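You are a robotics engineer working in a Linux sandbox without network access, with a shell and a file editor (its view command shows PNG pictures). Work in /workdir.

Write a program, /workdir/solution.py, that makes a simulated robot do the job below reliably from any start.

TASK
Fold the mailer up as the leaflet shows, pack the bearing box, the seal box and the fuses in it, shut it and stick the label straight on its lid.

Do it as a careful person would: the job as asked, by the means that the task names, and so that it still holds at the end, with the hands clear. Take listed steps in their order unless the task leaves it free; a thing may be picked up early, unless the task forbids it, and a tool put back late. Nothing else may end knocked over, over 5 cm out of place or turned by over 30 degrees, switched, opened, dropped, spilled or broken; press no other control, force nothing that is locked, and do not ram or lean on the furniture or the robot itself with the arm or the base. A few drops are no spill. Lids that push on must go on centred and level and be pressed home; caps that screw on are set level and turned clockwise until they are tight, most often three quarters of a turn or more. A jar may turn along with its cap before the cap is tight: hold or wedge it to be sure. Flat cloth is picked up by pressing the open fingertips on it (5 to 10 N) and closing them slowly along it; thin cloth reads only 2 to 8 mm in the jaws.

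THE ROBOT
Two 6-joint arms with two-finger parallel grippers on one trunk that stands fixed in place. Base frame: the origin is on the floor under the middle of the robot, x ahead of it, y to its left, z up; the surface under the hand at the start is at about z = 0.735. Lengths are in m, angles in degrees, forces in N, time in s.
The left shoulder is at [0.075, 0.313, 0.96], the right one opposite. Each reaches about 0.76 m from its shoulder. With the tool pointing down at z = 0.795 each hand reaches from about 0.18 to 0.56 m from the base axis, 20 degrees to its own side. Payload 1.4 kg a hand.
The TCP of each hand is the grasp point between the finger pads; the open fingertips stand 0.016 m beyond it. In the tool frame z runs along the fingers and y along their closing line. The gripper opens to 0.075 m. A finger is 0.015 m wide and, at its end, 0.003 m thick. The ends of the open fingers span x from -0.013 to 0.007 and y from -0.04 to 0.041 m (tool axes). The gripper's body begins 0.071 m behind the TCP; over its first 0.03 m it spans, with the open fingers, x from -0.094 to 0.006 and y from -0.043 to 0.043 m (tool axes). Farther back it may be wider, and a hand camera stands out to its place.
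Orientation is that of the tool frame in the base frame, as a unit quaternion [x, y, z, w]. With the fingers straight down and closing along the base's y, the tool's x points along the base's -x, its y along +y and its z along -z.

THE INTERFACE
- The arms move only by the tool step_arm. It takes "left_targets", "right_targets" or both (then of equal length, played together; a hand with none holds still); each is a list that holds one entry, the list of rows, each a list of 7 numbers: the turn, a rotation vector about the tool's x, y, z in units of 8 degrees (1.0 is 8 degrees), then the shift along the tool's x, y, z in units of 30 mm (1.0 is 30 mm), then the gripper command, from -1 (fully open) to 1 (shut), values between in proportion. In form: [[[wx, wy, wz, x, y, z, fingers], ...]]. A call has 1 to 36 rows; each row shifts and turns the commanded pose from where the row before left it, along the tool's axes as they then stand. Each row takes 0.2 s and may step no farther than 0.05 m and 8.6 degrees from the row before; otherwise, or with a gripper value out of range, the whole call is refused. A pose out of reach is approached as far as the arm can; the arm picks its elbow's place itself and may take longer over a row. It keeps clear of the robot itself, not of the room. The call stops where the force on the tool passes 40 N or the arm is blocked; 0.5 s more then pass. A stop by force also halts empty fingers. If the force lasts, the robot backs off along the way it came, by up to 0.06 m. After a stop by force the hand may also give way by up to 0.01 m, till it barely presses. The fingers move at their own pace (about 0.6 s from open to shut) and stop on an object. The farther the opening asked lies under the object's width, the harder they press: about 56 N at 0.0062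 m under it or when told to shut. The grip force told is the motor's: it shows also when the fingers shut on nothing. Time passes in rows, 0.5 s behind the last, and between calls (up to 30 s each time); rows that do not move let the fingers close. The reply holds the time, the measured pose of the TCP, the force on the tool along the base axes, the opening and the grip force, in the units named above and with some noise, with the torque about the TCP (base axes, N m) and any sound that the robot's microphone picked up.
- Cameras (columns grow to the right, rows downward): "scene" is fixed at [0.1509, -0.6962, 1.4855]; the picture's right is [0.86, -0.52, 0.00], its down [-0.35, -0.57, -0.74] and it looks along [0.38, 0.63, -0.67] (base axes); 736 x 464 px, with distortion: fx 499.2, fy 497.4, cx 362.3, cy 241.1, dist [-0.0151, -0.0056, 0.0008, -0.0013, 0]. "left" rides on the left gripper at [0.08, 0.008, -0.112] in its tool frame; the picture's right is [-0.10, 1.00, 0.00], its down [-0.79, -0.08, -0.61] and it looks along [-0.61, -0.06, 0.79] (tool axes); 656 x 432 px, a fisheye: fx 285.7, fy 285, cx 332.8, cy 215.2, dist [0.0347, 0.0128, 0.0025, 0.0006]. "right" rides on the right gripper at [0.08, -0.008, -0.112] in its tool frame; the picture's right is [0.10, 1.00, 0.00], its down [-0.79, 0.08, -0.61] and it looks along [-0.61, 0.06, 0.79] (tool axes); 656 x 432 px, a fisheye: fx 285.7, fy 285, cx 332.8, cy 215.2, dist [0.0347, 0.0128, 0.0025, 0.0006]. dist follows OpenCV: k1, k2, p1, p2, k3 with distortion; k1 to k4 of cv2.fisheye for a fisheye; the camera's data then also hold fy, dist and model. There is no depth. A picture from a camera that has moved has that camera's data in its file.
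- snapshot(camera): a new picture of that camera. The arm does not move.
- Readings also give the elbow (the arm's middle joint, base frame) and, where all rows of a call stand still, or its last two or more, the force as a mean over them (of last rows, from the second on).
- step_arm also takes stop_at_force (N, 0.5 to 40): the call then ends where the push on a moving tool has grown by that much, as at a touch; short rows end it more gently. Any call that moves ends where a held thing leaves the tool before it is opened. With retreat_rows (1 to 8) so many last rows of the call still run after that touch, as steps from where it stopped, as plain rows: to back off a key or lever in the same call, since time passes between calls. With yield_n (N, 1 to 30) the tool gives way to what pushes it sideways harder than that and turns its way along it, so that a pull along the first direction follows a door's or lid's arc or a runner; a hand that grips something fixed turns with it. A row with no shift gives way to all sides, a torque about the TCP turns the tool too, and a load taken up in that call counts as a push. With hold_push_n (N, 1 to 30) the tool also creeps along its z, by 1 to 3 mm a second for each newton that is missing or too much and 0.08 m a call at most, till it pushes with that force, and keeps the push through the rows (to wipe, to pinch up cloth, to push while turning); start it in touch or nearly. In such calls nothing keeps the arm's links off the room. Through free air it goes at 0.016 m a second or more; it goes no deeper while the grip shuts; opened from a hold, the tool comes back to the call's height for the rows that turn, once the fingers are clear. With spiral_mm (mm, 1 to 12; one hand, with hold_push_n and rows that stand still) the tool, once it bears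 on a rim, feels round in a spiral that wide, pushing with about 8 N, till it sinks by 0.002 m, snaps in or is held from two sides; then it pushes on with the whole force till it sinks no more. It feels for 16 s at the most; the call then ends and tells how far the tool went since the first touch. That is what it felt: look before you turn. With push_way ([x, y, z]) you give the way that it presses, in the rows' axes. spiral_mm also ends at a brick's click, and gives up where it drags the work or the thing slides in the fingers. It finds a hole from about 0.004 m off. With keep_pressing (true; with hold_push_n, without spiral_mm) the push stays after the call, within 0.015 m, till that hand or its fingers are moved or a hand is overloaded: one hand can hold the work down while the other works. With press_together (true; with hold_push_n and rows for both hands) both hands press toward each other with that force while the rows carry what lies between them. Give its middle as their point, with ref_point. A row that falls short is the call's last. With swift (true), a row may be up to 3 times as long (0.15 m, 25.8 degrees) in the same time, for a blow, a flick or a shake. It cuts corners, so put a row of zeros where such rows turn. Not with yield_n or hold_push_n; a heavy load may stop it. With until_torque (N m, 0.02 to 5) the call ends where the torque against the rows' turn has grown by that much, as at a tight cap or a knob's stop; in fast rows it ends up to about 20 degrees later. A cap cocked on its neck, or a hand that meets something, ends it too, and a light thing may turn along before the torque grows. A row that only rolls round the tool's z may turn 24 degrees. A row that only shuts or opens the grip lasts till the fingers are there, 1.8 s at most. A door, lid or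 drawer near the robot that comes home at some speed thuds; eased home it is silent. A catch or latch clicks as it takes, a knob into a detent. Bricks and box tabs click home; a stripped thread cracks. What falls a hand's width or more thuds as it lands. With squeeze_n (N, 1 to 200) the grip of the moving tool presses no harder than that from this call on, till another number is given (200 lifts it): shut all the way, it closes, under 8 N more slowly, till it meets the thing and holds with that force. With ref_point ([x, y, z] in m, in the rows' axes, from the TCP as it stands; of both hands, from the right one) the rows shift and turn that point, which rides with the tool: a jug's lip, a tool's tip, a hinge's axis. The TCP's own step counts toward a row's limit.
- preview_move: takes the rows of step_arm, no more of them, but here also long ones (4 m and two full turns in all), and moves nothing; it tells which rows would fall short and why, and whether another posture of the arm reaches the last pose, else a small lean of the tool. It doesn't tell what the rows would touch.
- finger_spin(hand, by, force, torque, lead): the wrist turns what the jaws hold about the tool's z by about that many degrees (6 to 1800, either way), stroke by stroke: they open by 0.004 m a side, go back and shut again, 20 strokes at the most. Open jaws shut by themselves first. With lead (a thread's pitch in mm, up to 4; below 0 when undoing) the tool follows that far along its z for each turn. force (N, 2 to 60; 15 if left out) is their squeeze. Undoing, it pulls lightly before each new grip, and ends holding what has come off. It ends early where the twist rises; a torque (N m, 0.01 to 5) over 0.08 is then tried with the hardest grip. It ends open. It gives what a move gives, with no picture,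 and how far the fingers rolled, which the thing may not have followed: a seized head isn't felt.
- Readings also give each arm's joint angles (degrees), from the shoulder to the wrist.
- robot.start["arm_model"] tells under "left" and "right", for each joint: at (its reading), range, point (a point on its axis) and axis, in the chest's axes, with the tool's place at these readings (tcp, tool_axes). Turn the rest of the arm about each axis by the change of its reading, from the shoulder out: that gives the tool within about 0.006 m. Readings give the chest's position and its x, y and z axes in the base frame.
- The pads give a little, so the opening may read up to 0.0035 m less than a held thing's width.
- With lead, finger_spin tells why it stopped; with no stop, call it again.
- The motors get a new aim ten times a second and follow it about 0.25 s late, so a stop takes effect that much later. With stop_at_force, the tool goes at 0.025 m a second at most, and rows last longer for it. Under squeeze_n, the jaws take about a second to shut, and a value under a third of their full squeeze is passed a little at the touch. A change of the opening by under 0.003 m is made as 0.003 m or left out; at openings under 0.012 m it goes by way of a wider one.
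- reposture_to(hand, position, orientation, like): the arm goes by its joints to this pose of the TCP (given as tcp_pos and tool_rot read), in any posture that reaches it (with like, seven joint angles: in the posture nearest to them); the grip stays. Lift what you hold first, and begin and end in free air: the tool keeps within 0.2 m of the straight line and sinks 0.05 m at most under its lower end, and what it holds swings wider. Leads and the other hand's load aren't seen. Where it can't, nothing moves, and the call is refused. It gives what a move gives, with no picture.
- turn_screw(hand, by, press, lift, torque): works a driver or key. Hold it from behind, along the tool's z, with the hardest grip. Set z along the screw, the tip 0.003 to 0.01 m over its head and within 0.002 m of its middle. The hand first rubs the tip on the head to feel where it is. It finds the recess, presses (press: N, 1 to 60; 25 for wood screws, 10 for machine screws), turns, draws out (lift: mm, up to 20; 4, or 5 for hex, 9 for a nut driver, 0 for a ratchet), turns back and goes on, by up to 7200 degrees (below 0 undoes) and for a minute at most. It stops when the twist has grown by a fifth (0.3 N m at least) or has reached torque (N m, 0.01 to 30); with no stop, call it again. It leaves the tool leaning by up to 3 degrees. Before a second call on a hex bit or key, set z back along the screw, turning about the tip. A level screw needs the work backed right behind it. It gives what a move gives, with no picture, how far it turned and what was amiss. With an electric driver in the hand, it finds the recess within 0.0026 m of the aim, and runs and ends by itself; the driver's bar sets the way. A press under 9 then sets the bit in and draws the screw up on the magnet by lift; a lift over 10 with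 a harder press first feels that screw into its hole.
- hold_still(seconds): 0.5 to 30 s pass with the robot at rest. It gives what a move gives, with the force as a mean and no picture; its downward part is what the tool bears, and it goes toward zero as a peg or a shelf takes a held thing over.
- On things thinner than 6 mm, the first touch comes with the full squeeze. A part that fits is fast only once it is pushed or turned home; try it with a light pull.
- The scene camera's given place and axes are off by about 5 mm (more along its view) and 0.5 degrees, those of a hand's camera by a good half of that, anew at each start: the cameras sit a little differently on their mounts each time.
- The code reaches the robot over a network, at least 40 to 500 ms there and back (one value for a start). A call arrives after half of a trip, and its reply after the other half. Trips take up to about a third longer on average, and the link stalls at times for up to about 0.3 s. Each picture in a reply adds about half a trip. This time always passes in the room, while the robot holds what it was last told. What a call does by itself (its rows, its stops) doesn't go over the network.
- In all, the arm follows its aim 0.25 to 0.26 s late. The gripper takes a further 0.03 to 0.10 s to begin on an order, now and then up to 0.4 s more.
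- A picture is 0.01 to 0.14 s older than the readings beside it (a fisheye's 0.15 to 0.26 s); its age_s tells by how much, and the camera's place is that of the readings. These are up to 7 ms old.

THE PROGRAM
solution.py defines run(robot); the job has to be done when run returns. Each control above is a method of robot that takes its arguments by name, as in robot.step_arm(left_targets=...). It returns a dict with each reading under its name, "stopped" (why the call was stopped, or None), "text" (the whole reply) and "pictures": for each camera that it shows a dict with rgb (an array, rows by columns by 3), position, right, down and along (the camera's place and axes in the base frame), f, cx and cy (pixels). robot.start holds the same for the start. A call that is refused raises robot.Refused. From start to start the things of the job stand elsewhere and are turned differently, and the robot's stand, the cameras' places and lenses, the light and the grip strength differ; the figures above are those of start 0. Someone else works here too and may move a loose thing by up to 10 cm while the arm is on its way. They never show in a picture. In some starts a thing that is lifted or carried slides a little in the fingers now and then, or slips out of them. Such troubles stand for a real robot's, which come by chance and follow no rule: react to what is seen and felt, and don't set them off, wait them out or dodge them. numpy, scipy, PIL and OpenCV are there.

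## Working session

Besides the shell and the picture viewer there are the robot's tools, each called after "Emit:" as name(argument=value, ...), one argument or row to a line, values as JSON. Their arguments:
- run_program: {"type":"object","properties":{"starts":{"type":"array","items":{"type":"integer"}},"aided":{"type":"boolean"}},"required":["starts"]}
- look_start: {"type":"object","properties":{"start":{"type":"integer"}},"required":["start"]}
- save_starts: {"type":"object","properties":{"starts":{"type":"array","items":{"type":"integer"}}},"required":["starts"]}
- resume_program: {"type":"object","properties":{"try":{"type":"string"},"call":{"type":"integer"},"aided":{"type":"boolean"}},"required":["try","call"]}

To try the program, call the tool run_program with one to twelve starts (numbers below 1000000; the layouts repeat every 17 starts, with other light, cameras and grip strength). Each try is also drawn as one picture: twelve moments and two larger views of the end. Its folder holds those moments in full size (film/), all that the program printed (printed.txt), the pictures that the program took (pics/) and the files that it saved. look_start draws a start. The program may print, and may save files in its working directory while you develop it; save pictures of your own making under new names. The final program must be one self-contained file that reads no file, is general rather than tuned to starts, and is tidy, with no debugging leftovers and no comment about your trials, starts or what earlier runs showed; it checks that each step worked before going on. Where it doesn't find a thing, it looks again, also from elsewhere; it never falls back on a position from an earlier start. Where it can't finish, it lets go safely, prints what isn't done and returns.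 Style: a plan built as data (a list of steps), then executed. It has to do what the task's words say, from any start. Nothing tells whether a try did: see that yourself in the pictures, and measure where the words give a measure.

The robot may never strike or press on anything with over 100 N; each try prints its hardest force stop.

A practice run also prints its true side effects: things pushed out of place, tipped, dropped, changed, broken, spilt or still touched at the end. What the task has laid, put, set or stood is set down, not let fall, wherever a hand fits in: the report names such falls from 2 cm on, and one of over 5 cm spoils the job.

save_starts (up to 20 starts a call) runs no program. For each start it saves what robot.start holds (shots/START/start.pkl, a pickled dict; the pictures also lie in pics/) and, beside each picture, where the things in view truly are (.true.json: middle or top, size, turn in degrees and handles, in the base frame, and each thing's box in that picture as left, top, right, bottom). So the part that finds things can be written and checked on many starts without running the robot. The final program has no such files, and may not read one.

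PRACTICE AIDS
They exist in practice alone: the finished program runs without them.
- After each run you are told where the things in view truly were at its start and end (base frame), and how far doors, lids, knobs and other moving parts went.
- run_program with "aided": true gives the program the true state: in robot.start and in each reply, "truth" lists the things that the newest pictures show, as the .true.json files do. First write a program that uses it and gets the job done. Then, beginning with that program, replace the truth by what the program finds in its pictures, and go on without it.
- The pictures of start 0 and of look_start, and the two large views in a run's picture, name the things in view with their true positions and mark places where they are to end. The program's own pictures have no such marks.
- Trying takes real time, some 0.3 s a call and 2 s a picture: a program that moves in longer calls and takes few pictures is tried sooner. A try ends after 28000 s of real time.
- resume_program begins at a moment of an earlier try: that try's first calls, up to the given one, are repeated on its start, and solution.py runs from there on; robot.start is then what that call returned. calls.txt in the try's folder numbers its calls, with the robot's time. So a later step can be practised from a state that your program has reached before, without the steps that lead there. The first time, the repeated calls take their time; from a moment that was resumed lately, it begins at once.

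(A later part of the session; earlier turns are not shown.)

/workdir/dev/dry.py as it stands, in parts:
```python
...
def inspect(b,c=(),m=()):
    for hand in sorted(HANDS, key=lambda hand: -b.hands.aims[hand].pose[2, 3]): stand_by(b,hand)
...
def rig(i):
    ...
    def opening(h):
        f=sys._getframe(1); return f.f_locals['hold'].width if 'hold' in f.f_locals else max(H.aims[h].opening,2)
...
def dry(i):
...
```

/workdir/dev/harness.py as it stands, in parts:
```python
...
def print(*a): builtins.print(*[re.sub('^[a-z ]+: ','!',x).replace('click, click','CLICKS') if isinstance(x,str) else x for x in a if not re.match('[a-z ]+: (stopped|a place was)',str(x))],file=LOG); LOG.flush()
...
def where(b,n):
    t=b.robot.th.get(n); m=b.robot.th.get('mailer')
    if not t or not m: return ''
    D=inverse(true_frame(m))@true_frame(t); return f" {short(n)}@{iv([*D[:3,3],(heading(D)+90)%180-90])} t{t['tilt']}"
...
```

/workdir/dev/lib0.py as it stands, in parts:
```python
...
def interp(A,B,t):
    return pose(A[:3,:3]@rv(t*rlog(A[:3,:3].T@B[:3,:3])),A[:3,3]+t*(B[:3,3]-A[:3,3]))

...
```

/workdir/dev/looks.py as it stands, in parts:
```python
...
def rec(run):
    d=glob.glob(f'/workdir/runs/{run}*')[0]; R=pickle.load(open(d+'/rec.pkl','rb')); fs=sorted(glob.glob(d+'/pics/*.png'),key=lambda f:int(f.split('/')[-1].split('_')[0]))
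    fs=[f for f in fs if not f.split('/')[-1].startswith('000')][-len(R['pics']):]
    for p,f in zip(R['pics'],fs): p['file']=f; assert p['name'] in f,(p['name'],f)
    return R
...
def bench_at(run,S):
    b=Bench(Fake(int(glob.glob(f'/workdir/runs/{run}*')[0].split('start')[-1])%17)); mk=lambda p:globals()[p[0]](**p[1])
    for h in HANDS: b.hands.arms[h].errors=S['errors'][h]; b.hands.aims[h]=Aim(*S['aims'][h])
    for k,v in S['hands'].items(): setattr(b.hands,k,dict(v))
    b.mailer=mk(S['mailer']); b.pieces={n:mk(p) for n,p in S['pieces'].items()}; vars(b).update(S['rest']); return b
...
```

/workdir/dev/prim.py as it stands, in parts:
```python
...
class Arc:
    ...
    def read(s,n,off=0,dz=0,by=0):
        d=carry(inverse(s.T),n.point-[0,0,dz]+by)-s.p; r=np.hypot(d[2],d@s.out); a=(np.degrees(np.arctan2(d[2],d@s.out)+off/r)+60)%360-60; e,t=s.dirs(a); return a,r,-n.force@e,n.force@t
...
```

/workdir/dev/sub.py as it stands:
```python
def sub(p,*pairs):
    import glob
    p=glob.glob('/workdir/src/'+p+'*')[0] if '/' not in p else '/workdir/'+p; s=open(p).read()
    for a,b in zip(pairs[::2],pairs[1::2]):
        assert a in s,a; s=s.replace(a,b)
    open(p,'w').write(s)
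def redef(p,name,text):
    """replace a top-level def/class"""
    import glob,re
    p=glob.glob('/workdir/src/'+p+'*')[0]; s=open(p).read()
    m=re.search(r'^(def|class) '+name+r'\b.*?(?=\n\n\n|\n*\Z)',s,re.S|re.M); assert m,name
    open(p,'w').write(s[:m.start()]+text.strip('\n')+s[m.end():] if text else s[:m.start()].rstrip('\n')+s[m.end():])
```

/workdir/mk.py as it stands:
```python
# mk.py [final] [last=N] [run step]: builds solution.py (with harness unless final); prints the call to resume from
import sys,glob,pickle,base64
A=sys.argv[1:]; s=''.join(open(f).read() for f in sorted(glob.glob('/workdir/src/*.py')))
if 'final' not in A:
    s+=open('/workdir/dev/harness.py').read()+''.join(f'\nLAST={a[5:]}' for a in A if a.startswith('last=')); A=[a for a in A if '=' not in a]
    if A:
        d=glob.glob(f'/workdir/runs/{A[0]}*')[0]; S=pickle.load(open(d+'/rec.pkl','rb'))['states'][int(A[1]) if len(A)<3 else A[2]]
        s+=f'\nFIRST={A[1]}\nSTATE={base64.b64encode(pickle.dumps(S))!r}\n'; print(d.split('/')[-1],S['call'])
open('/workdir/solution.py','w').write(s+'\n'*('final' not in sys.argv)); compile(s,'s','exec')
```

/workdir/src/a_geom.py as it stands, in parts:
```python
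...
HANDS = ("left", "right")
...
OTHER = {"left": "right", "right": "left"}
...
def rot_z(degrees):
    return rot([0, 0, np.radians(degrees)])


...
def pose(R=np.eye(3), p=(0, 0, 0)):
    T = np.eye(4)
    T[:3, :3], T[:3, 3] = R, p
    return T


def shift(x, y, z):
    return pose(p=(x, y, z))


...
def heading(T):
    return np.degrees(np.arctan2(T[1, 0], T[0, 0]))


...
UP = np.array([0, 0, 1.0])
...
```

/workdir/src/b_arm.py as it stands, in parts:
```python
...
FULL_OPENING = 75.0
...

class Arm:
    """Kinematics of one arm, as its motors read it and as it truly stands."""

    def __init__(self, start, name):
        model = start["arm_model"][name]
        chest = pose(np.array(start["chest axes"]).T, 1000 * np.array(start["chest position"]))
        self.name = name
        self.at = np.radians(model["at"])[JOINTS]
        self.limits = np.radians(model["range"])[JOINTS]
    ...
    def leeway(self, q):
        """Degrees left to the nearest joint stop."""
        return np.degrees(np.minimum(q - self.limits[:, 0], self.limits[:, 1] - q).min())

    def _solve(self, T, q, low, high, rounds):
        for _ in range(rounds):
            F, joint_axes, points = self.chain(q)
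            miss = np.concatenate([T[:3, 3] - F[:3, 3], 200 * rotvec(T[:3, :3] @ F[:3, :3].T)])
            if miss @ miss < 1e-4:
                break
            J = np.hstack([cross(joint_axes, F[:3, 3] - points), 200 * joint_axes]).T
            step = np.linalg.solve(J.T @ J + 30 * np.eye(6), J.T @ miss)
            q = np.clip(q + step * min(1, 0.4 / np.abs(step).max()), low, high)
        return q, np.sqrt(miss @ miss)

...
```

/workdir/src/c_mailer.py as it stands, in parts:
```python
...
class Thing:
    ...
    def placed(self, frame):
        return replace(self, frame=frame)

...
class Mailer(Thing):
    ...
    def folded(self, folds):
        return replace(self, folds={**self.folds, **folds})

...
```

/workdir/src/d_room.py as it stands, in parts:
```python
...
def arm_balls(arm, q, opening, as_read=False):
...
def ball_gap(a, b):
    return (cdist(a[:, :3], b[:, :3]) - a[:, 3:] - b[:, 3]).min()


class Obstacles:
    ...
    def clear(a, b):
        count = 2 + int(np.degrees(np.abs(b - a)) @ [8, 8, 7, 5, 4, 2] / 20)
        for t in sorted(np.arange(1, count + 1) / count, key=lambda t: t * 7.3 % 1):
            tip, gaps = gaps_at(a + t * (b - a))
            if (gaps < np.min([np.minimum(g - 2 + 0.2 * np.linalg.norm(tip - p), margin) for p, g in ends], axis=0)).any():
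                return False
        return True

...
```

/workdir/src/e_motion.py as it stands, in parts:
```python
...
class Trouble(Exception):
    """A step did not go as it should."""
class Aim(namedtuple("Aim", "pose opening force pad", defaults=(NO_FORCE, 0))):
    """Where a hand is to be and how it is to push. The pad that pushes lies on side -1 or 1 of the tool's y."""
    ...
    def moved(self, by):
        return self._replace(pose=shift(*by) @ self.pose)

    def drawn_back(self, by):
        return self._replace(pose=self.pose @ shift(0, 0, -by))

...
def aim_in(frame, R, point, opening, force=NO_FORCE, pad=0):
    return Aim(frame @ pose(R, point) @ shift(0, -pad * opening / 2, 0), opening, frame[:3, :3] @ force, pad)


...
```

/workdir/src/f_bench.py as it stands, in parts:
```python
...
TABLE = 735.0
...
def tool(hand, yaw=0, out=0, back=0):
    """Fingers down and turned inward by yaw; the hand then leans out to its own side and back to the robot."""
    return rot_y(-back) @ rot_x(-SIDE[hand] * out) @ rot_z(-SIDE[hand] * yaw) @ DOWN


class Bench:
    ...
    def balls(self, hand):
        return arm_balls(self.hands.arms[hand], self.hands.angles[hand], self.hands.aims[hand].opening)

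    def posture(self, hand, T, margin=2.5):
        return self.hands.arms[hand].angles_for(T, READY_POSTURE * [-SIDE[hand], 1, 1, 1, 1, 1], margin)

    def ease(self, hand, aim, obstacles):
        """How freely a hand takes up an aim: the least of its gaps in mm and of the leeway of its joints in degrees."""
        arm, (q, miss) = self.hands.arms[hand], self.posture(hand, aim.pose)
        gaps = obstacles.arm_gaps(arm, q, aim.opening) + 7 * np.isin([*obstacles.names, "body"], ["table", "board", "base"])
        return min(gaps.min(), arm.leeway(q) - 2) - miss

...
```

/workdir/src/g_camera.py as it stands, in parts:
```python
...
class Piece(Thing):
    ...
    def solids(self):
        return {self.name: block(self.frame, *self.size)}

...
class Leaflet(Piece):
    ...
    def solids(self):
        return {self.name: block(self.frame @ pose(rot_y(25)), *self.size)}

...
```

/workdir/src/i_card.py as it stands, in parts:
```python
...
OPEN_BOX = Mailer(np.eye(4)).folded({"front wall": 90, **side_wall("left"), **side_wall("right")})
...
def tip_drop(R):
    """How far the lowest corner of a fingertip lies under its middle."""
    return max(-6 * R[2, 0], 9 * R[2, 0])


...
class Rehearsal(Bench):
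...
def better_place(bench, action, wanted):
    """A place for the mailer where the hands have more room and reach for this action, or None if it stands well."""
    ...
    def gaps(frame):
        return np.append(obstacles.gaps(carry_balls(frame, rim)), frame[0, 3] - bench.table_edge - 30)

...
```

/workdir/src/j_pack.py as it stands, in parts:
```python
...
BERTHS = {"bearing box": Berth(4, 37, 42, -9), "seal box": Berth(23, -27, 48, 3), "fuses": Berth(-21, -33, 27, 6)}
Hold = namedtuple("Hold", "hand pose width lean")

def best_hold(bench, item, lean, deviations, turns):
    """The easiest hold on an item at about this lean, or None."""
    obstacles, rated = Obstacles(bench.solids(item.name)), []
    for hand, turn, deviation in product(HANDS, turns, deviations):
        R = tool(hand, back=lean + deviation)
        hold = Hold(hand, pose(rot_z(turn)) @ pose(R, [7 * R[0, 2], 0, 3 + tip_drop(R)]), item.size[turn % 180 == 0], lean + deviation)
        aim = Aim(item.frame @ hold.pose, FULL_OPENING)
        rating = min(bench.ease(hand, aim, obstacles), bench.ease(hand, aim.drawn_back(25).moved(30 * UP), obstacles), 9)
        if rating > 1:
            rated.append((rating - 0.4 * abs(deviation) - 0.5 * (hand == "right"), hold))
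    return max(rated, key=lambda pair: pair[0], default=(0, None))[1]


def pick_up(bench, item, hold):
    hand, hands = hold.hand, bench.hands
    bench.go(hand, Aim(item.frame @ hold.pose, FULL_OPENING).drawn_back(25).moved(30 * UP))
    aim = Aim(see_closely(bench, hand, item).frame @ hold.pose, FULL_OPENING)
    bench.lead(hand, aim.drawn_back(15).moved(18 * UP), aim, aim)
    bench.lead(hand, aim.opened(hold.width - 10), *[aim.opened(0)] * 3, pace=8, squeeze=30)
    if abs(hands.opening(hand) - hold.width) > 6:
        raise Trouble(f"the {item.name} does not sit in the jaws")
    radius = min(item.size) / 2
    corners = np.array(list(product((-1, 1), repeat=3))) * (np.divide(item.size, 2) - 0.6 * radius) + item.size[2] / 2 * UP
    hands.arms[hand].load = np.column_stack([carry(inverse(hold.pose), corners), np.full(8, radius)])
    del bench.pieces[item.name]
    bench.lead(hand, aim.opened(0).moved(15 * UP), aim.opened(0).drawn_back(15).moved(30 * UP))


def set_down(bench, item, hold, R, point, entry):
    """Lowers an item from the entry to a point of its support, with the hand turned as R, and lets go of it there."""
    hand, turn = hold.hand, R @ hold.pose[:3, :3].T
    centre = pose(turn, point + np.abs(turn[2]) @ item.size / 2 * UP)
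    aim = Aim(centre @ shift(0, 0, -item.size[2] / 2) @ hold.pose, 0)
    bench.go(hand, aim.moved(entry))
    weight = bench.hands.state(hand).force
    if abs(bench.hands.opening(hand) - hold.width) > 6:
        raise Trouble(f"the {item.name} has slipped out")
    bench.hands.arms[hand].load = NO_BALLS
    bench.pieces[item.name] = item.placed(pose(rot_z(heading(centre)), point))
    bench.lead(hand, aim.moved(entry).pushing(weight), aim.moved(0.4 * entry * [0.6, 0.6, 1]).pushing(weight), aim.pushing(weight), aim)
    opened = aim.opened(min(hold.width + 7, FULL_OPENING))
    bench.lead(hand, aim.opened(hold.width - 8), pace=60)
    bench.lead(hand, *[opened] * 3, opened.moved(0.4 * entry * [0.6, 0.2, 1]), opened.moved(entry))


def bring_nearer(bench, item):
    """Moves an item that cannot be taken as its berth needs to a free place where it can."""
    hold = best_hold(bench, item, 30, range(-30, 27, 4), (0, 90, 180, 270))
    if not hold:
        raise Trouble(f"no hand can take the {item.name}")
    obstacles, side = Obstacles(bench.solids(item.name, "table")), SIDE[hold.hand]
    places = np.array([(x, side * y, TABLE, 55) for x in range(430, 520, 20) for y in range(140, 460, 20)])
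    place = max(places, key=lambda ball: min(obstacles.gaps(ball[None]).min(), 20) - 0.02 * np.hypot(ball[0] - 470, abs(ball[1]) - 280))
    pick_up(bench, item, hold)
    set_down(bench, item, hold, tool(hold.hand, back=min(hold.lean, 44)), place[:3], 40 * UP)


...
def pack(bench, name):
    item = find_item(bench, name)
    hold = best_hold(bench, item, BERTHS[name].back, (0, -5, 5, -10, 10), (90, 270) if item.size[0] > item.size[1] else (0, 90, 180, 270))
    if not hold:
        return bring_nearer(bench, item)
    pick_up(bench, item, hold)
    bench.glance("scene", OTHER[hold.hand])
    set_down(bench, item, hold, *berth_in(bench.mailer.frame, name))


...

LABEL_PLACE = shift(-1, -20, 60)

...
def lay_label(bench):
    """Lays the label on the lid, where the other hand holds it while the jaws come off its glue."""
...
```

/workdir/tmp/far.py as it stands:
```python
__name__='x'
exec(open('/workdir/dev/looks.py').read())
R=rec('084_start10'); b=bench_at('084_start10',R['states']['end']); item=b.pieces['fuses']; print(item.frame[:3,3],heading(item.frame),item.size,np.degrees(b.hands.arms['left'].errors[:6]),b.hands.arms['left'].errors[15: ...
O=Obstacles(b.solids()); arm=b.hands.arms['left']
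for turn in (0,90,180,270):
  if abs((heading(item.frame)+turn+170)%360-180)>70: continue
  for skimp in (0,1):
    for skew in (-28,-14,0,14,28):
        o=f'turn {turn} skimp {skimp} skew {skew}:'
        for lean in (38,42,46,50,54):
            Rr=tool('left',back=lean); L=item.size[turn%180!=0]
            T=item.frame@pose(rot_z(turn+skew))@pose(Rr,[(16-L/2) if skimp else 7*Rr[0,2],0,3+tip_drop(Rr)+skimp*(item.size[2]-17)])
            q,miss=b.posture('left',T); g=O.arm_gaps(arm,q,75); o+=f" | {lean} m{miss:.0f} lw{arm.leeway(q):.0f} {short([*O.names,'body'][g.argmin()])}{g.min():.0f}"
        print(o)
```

```bash
cd /workdir; export OMP_NUM_THREADS=1 OPENBLAS_NUM_THREADS=1; cat > tmp/ed.py <<'EOF'
import sys; sys.path.insert(0,'dev')
from sub import *
sub('b_','''            step = np.linalg.solve(J.T @ J + 30 * np.eye(6), J.T @ miss)
            q = np.clip(q + step * min(1, 0.4 / np.abs(step).max()), low, high)
''','''            step = damped_step(J, miss)
            if (at_stop := np.where(step < 0, q <= low, q >= high)).any():
                step = damped_step(J * ~at_stop, miss)
            if np.abs(step).max() < 1e-6:
                break
            q = np.clip(q + step * min(1, 0.4 / np.abs(step).max()), low, high)
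''','''class Arm:''','''def damped_step(J, miss):
    return np.linalg.solve(J.T @ J + (30 + 0.02 * miss @ miss) * np.eye(6), J.T @ miss)


class Arm:''')
EOF
python tmp/ed.py; sed -i 's/vars(b).update(S\[.rest.\]); return b/vars(b).update(S["rest"],unseen={}); return b/' dev/looks.py; sed -i 's/(38,42,46,50,54)/(42,46,50,54,58,62)/' tmp/far.py; python tmp/far.py
```

```text
[739.75 429.81 744.  ] -51.26736653041035 (62, 30, 22) [-0.08  0.31 -0.14 -2.69  0.11 -0.99] [-6.86  0.06  1.26] [[-148.  -88.   18.  -88.    2. -118.]
 [ 173.  118.  175.   88.  178.  118.]]
turn 0 skimp 0 skew -28: | 42 m103 lw3 b-4 | 46 m104 lw3 b-3 | 50 m104 lw3 b-1 | 54 m104 lw3 b0 | 58 m105 lw3 t-4 | 62 m105 lw3 t-14
turn 0 skimp 0 skew -14: | 42 m83 lw3 f-1 | 46 m81 lw3 f-1 | 50 m79 lw3 f-1 | 54 m78 lw3 f-1 | 58 m76 lw3 t-9 | 62 m74 lw3 t-18
turn 0 skimp 0 skew 0: | 42 m64 lw3 f-3 | 46 m60 lw3 f-3 | 50 m56 lw3 f-4 | 54 m53 lw3 f-4 | 58 m49 lw3 t-9 | 62 m46 lw3 t-18
turn 0 skimp 0 skew 14: | 42 m48 lw3 f-6 | 46 m42 lw3 f-3 | 50 m36 lw3 f-1 | 54 m31 lw3 t1 | 58 m25 lw3 t-7 | 62 m20 lw3 t-15
turn 0 skimp 0 skew 28: | 42 m35 lw3 f-3 | 46 m27 lw3 f1 | 50 m20 lw3 f4 | 54 m12 lw3 t6 | 58 m6 lw3 t-2 | 62 m0 lw6 t-11
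turn 0 skimp 1 skew -28: | 42 m106 lw3 b0 | 46 m106 lw3 b1 | 50 m107 lw3 b3 | 54 m108 lw3 b4 | 58 m108 lw3 t2 | 62 m109 lw3 t-9
turn 0 skimp 1 skew -14: | 42 m83 lw3 f4 | 46 m81 lw3 f4 | 50 m79 lw3 f4 | 54 m78 lw3 f4 | 58 m76 lw3 t-4 | 62 m75 lw3 t-13
turn 0 skimp 1 skew 0: | 42 m61 lw3 f2 | 46 m57 lw3 f1 | 50 m53 lw3 f1 | 54 m49 lw3 f0 | 58 m46 lw3 t-4 | 62 m43 lw3 t-13
turn 0 skimp 1 skew 14: | 42 m41 lw3 f4 | 46 m35 lw3 f3 | 50 m29 lw3 f2 | 54 m23 lw3 f4 | 58 m18 lw3 t-0 | 62 m13 lw3 t-9
turn 0 skimp 1 skew 28: | 42 m25 lw3 f5 | 46 m17 lw3 f5 | 50 m9 lw3 f6 | 54 m2 lw3 f9 | 58 m0 lw17 t4 | 62 m0 lw26 t-6
turn 90 skimp 0 skew -28: | 42 m20 lw3 f4 | 46 m11 lw3 f3 | 50 m1 lw3 f2 | 54 m0 lw21 b1 | 58 m0 lw31 b-10 | 62 m0 lw38 b-20
turn 90 skimp 0 skew -14: | 42 m23 lw3 f0 | 46 m14 lw3 f1 | 50 m4 lw3 f3 | 54 m0 lw15 b1 | 58 m0 lw27 b-10 | 62 m0 lw34 b-20
turn 90 skimp 0 skew 0: | 42 m30 lw3 f-2 | 46 m22 lw3 f-1 | 50 m14 lw3 f2 | 54 m6 lw3 b-1 | 58 m0 lw8 b-9 | 62 m0 lw21 b-20
turn 90 skimp 0 skew 14: | 42 m42 lw3 f-4 | 46 m35 lw3 f-7 | 50 m29 lw3 f-5 | 54 m22 lw3 b-6 | 58 m16 lw3 b-14 | 62 m11 lw3 b-23
turn 90 skimp 0 skew 28: | 42 m57 lw3 f-4 | 46 m52 lw3 f-4 | 50 m47 lw3 f-5 | 54 m43 lw3 b-9 | 58 m39 lw3 b-18 | 62 m35 lw3 b-26
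turn 90 skimp 1 skew -28: | 42 m18 lw3 f5 | 46 m8 lw3 f3 | 50 m0 lw10 f2 | 54 m0 lw25 f2 | 58 m0 lw34 b-5 | 62 m0 lw41 b-16
turn 90 skimp 1 skew -14: | 42 m21 lw3 f2 | 46 m11 lw3 f2 | 50 m1 lw3 f5 | 54 m0 lw20 f4 | 58 m0 lw31 b-5 | 62 m0 lw37 b-15
turn 90 skimp 1 skew 0: | 42 m28 lw3 f1 | 46 m20 lw3 f1 | 50 m11 lw3 f4 | 54 m3 lw3 b5 | 58 m0 lw15 b-4 | 62 m0 lw25 b-15
turn 90 skimp 1 skew 14: | 42 m40 lw3 f-2 | 46 m33 lw3 f-2 | 50 m27 lw3 f-2 | 54 m20 lw3 b-1 | 58 m14 lw3 b-9 | 62 m8 lw3 b-17
turn 90 skimp 1 skew 28: | 42 m56 lw3 f0 | 46 m51 lw3 f0 | 50 m46 lw3 f-0 | 54 m42 lw3 b-4 | 58 m37 lw3 b-13 | 62 m33 lw3 b-21
```

```bash
cd /workdir; export OMP_NUM_THREADS=1 OPENBLAS_NUM_THREADS=1; cat > tmp/ed.py <<'EOF'
import sys; sys.path.insert(0,'dev')
from sub import *
redef('j_','best_hold','''def best_hold(bench, item, leans, turns):
    """The easiest hold on an item, or None. The first lean is preferred, and so are jaws that are square to the item."""
    obstacles, rated = Obstacles(bench.solids()), []
    for hand, turn, lean in product(HANDS, turns, leans):
        R, quarters = tool(hand, back=lean), round(turn / 90)
        height = np.interp(lean, [48, 54], [3, item.size[2] - 11]) + tip_drop(R)
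        hold = Hold(hand, pose(rot_z(turn)) @ pose(R, [7 * R[0, 2], 0, height]), item.size[quarters % 2 == 0], lean)
        aim = Aim(item.frame @ hold.pose, FULL_OPENING)
        if (rating := bench.ease(hand, aim, obstacles)) > 1 and bench.ease(hand, aim.drawn_back(25).moved(30 * UP), obstacles) > 3:
            rated.append((min(rating, 9) - 0.3 * abs(lean - leans[0]) - 0.2 * abs(turn - 90 * quarters) - 0.5 * (hand == "right"), hold))
    return max(rated, key=lambda pair: pair[0], default=(0, None))[1]
''')
sub('j_','''    hold = best_hold(bench, item, 30, range(-30, 27, 4), (0, 90, 180, 270))
''','''    hold = best_hold(bench, item, (30, 0, 15, 38, 44, 48, 51, 54, 57), range(0, 360, 10))
''','''    hold = best_hold(bench, item, BERTHS[name].back, (0, -5, 5, -10, 10), (90, 270) if item.size[0] > item.size[1] else (0, 90, 180, 270))
''','''    turns = (90, 270) if item.size[0] > item.size[1] else (0, 90, 180, 270)
    hold = best_hold(bench, item, BERTHS[name].back + np.array([0, -5, 5, -10, 10]), turns)
''','LABEL_PLACE = shift(-1, -20, 60)','LABEL_PLACE = shift(-4, 2, 60)',
'''    if abs(hands.opening(hand) - hold.width) > 6:
        raise Trouble(f"the {item.name} does not sit in the jaws")''','''    check_hold(bench, item, hold)''',
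'''    if abs(bench.hands.opening(hand) - hold.width) > 6:
        raise Trouble(f"the {item.name} has slipped out")''','''    check_hold(bench, item, hold)''',
'''def pick_up(''','''def check_hold(bench, item, hold):
    if not -6 < bench.hands.opening(hold.hand) - hold.width < 9:
        raise Trouble(f"the {item.name} does not sit in the jaws")


def pick_up(''')
EOF
python tmp/ed.py; cat > tmp/far.py <<'EOF'
__name__='x'
exec(open('/workdir/dev/looks.py').read()); import time
R=rec('084_start10'); b=bench_at('084_start10',R['states']['end']); item=b.pieces['fuses']
for dx in (-60,-30,-15,0,8,15):
    it=b.pieces['fuses']=item.placed(shift(dx,0,0)@item.frame); t=time.time(); h=best_hold(b,it,(30, 0, 15, 38, 44, 48, 51, 54, 57), range(0, 360, 10)); print(dx,h and (h.hand,h.lean,h.width,heading(h.pose@pose(rot_z(180)))),time.time()-t)
EOF
python tmp/far.py; time python dev/dry.py
```

```text
-60 ('left', 44, 62, np.float64(90.00000000000001)) 3.63838791847229
-30 ('left', 48, 62, np.float64(90.00000000000001)) 3.6867496967315674
-15 ('left', 54, 62, np.float64(90.00000000000001)) 3.632272481918335
0 ('left', 54, 62, np.float64(80.00000000000001)) 3.393883466720581
8 ('left', 57, 62, np.float64(80.00000000000001)) 3.701510190963745
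15 ('left', 57, 62, np.float64(70.00000000000001)) 3.7275710105895996
## 0 |3 @370,-65,0 |9 @400,-50,0 l:cmdbody=3 |10 @400,-35,0 |16 r:J4=5 |19 @410,-50,10 T1040
## 1 |0 @360,-65,-0 |9 @400,-65,0 l:cmdbody=3 |10 @400,-50,0 |16 r:J4=5 |17 l:J4=5 |19 @410,-50,10 T1048
## 2 |0 ml:cmdbody=-7 @350,-155,-20 |1 @340,-140,20 |4 @370,-110,-30 |5 @410,-110,-20 l:J4=2 |9 @430,-110,-10 |10 @430,-50,0 |11 @400,-50,0 |13 arms=-8 cmd=-10 |16 r:J4=5 |19 @410,-50,10 T1147
## 3 |0 @350,-65,-0 |9 @400,-50,0 l:cmdbody=3 |10 @400,-35,0 |16 r:J4=5 |19 @410,-50,10 T1047
## 4 |0 @370,-65,-0 |9 @400,-65,0 l:cmdbody=3 |16 @420,-35,0 |17 l:J4=2 |19 @410,-50,10 T1053
## 5 |0 @370,-65,-0 |3 @350,-35,10 |4 @370,-65,0 |9 @400,-65,0 l:cmdbody=3 |10 @390,-35,0 |16 @420,-35,0 |17 l:J4=2 |19 @410,-50,10 T1115
## 6 |0 @370,-65,-0 |9 @400,-50,0 l:cmdbody=3 |16 r:J4=5 |17 l:J4=5 |19 @410,-50,10 T1027
## 7 |0 @340,40,-10 cmd=3 |1 @350,-20,20 |3 @340,10,10 |4 @340,40,0 |5 @350,-35,0 |7 @370,-20,0 |9 @400,-20,0 l:cmdbody=3 |10 @400,40,-10 |11 @400,-50,0 |16 r:J4=5 |17 l:J4=5 |19 @410,-50,10 T1185
## 8 |0 @350,-110,-0 |9 @400,-65,10 l:cmdbody=-8 |10 @400,-50,0 |16 r:J4=5 |17 l:J4=5 |19 @410,-50,10 T1047
## 9 |0 @360,-170,0 |9 @400,-125,10 l:cmdbody=-8 |10 @390,-65,0 |11 ml:J4=2 x2 |16 @430,-95,0 |17 @400,-140,-10 l:J4=2 l:J3=2 |18 @390,-65,-0 |19 @420,-80,10 T1156
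## 10 |0 @390,-125,10 r:J4=6 |2 @390,-50,10 |3 @390,25,10 |4 @390,-80,0 |9 l:cmdbody=-5 |13 x2 |14 @400,-50,0 |16 r:J4=5 |17 l:J4=5 |19 @410,-50,10 T1129
## 11 |0 @370,-65,-0 |9 @400,-50,0 l:cmdbody=3 |16 r:J4=5 |17 @390,-80,0 |19 @410,-50,10 T1054
## 12 |0 @360,-95,0 |9 @390,-95,0 l:cmdbody=-5 |10 @400,-50,0 |11 l:cmdbody=4 |12 l:J4=2 |16 r:J4=5 |17 l:J4=5 |19 @410,-50,10 T1048
## 13 |0 @370,-65,-0 |9 @400,-65,0 l:cmdbody=3 |10 @400,-50,0 |16 r:J4=5 |17 l:J4=5 |19 @410,-50,10 T1043
## 14 |0 @370,-65,-0 |9 @400,-50,0 l:cmdbody=3 |11 l:J4=6 |16 r:J4=5 |17 l:J4=5 |19 @410,-50,10 T1027
## 15 |0 mr:cmdbody=-6 @340,-80,0 |1 @350,-110,10 |4 @350,-125,0 |5 @370,-65,0 |9 @400,-50,10 l:cmdbody=-9 |10 @400,-20,0 |19 @410,-50,10 T1158
## 16 |0 @350,-65,0 |3 @370,-5,10 |4 @350,-65,0 |5 @350,-50,0 |7 @360,-35,0 |9 @400,-35,0 l:cmdbody=3 |10 @410,40,-10 |11 @400,-50,0 |16 r:J4=5 |17 l:J4=5 |19 @410,-50,10 T1157
real	2m42.231s
user	5m16.564s
sys	0m3.130s
```

```bash
cd /workdir; export OMP_NUM_THREADS=1 OPENBLAS_NUM_THREADS=1; cat > tmp/ed.py <<'EOF'
import sys; sys.path.insert(0,'dev')
from sub import *
sub('f_','''    def ease(self, hand, aim, obstacles):''','''    def ease(self, hand, aim, obstacles, *balls):''',
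'''        return min(gaps.min(), arm.leeway(q) - 2) - miss''','''        return min(gaps.min(), arm.leeway(q) - 2, *(ball_gap(arm_balls(arm, q, aim.opening), b) - 20 for b in balls)) - miss''')
sub('j_','''        aim = Aim(item.frame @ hold.pose, FULL_OPENING)
        if (rating := bench.ease(hand, aim, obstacles)) > 1 and bench.ease(hand, aim.drawn_back(25).moved(30 * UP), obstacles) > 3:
''','''        aim, room = Aim(item.frame @ hold.pose, FULL_OPENING), (obstacles, bench.balls(OTHER[hand]))
        if (rating := bench.ease(hand, aim, *room)) > 1 and bench.ease(hand, aim.drawn_back(25).moved(30 * UP), *room) > 1:
''')
EOF
python tmp/ed.py; cat > tmp/sw.py <<'EOF'
__name__='x'
exec(open('/workdir/dev/dry.py').read())
for lp in ((-1,-20),(-4,2),(-2,2),(-2,-6)):
    LABEL_PLACE=shift(*lp,60)
    for place in ((400,-50,0),(410,-50,10),(420,-35,0)):
        b,worst,rows=rig(0); b.mailer=OPEN_BOX.placed(pose(rot_z(place[2]),[*place[:2],TABLE])).folded({'lid':91,'tuck flap':89,'left lid wing':93,'right lid wing':93}); inspect(b); worst.clear()
        g=better_place(b,lay_label,(400,-50)); lay_label(b); print(lp,place,g is not None,{k:round(float(g)) for k,g in worst.items() if g<20 or k in('arms','cmd')})
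EOF
python tmp/sw.py; python dev/dry.py 2 10
```

```text
## 2 |0 cpu5 ml:cmdbody=-7 @350,-155,-20 |1 @340,-140,20 |4 @370,-110,-30 |5 @410,-110,-20 l:J4=2 |9 @430,-110,-10 |10 @430,-50,0 |11 @400,-50,0 |16 r:J4=5 |19 @410,-50,10 T1147
## 10 |0 @390,-125,10 r:J4=6 |2 @390,-50,10 |3 @390,25,10 |4 @390,-80,0 |9 l:cmdbody=-5 |13 x2 |14 @400,-50,0 |16 r:J4=5 |17 l:J4=5 |19 @410,-50,10 T1129Traceback (most recent call last):
  File "/workdir/tmp/sw.py", line 7, in <module>
    g=better_place(b,lay_label,(400,-50)); lay_label(b); print(lp,place,g is not None,{k:round(float(g)) for k,g in worst.items() if g<20 or k in('arms','cmd')})
                                           ~~~~~~~~~^^^
  File "/workdir/src/j_pack.py", line 137, in lay_label
    bench.lead("right", *[at(-26, 12, 16)] * 5, at(-75, 12, 16), at(-70, 50, 24), pace=3)
    ~~~~~~~~~~^^^^^^^^^^^^^^^^^^^^^^^^^^^^^^^^^^^^^^^^^^^^^^^^^^^^^^^^^^^^^^^^^^^^^^^^^^^
  File "/workdir/src/f_bench.py", line 69, in lead
    self.hands.move(pace, squeeze, **{hand: list(aims)})
    ~~~~~~~~~~~~~~~^^^^^^^^^^^^^^^^^^^^^^^^^^^^^^^^^^^^^
  File "/workdir/src/e_motion.py", line 175, in move
    raise Trouble(f"the {hand} hand cannot reach its aim")
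x.Trouble: the right hand cannot reach its aim
```

```bash
cd /workdir; export OMP_NUM_THREADS=1 OPENBLAS_NUM_THREADS=1; cat > tmp/sw.py <<'EOF'
__name__='x'
exec(open('/workdir/dev/dry.py').read())
b,worst,rows=rig(0); print(np.round(b.label_lean,2))
for lean in ((15,50),(15,44),(8,50),(22,50),(15,38)):
  for lp in ((-1,-20),(-4,2)):
    LABEL_PLACE=shift(*lp,60)
    for place in ((400,-50,0),(410,-50,10)):
        F=pose(rot_z(place[2]),[*place[:2],TABLE]); o=f'{lean} {lp} {place}'
        for x,z in ((-12,85),(-26,10),(-75,12),(-70,50)):
            q,m=b.posture('right',aim_in(F@LABEL_PLACE,tool('right',-90,*lean),[x,0,z],0).pose); o+=f" | {' '.join('%.0f'%a for a in np.degrees(q))} m{m:.0f}"
        print(o)
EOF
python tmp/sw.py
```

```text
[[-0.2   0.64  0.74]
 [ 0.97  0.    0.26]
 [ 0.17  0.77 -0.62]]
(15, 50) (-1, -20) (400, -50, 0) | 35 1 152 -24 102 112 m0 | 37 23 158 -52 104 114 m0 | 43 19 167 -56 107 116 m10 | 42 3 165 -37 106 116 m8
(15, 50) (-1, -20) (410, -50, 10) | 27 5 149 -25 88 101 m0 | 28 25 156 -52 89 102 m0 | 32 20 166 -58 92 104 m0 | 32 4 164 -40 92 104 m0
(15, 50) (-4, 2) (400, -50, 0) | 39 4 150 -23 105 115 m0 | 41 24 156 -49 106 116 m4 | 46 20 164 -54 108 116 m18 | 45 5 162 -37 108 116 m17
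(15, 50) (-4, 2) (410, -50, 10) | 32 6 148 -25 92 104 m0 | 33 25 154 -51 93 105 m0 | 38 21 165 -56 97 108 m0 | 37 6 162 -39 96 108 m0
(15, 44) (-1, -20) (400, -50, 0) | 33 1 147 -13 98 114 m0 | 35 18 155 -38 100 115 m0 | 39 13 164 -42 101 116 m13 | 39 -1 161 -25 101 116 m12
(15, 44) (-1, -20) (410, -50, 10) | 26 4 144 -14 86 102 m0 | 27 21 152 -38 87 102 m0 | 31 14 162 -42 90 105 m0 | 30 1 159 -26 89 105 m0
(15, 44) (-4, 2) (400, -50, 0) | 37 3 145 -13 101 116 m4 | 38 20 152 -37 101 116 m8 | 42 14 161 -40 102 116 m22 | 42 2 158 -25 102 116 m21
(15, 44) (-4, 2) (410, -50, 10) | 31 5 143 -14 89 105 m0 | 32 21 151 -38 90 106 m0 | 37 15 161 -42 94 109 m0 | 36 2 158 -26 93 109 m0
(8, 50) (-1, -20) (400, -50, 0) | 39 1 149 -17 111 116 m3 | 40 21 156 -44 112 116 m7 | 45 16 165 -48 113 116 m23 | 44 2 162 -31 113 116 m21
(8, 50) (-1, -20) (410, -50, 10) | 32 3 148 -21 98 104 m0 | 33 22 155 -47 99 105 m0 | 38 17 165 -51 104 109 m0 | 38 2 163 -33 103 108 m0
(8, 50) (-4, 2) (400, -50, 0) | 42 4 147 -17 112 116 m11 | 43 22 153 -42 113 116 m15 | 48 18 162 -47 114 116 m31 | 47 4 160 -31 114 116 m29
(8, 50) (-4, 2) (410, -50, 10) | 36 4 147 -20 102 107 m0 | 38 23 153 -45 103 108 m0 | 44 17 163 -48 108 113 m0 | 43 3 160 -32 107 112 m0
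(22, 50) (-1, -20) (400, -50, 0) | 30 3 154 -31 91 109 m0 | 32 27 160 -60 93 110 m0 | 39 24 169 -66 99 115 m0 | 38 6 167 -46 98 114 m0
(22, 50) (-1, -20) (410, -50, 10) | 22 7 149 -29 77 98 m0 | 23 28 155 -55 78 99 m0 | 26 25 166 -63 80 101 m0 | 26 8 164 -45 80 100 m0
(22, 50) (-4, 2) (400, -50, 0) | 34 5 152 -30 95 112 m0 | 37 27 157 -58 97 113 m0 | 43 24 166 -63 101 116 m7 | 42 8 164 -45 101 116 m5
(22, 50) (-4, 2) (410, -50, 10) | 27 8 149 -30 81 101 m0 | 28 28 154 -55 82 102 m0 | 32 25 165 -63 85 104 m0 | 32 9 163 -46 85 104 m0
(15, 38) (-1, -20) (400, -50, 0) | 32 1 142 -3 95 115 m0 | 33 16 151 -27 96 116 m2 | 37 9 160 -29 96 116 m15 | 36 -2 156 -14 96 116 m14
(15, 38) (-1, -20) (410, -50, 10) | 25 5 138 -3 84 102 m0 | 26 18 147 -25 85 103 m0 | 30 11 158 -29 87 106 m0 | 29 0 154 -15 87 105 m0
(15, 38) (-4, 2) (400, -50, 0) | 35 3 140 -3 96 116 m7 | 36 17 148 -26 96 116 m11 | 39 11 157 -28 97 116 m25 | 39 1 153 -14 97 116 m23
(15, 38) (-4, 2) (410, -50, 10) | 30 6 137 -3 87 106 m0 | 31 19 146 -25 88 107 m0 | 35 12 156 -28 91 110 m0 | 35 2 153 -15 90 109 m0
```

```bash
cd /workdir; python mk.py
```

```text
(no output)
```

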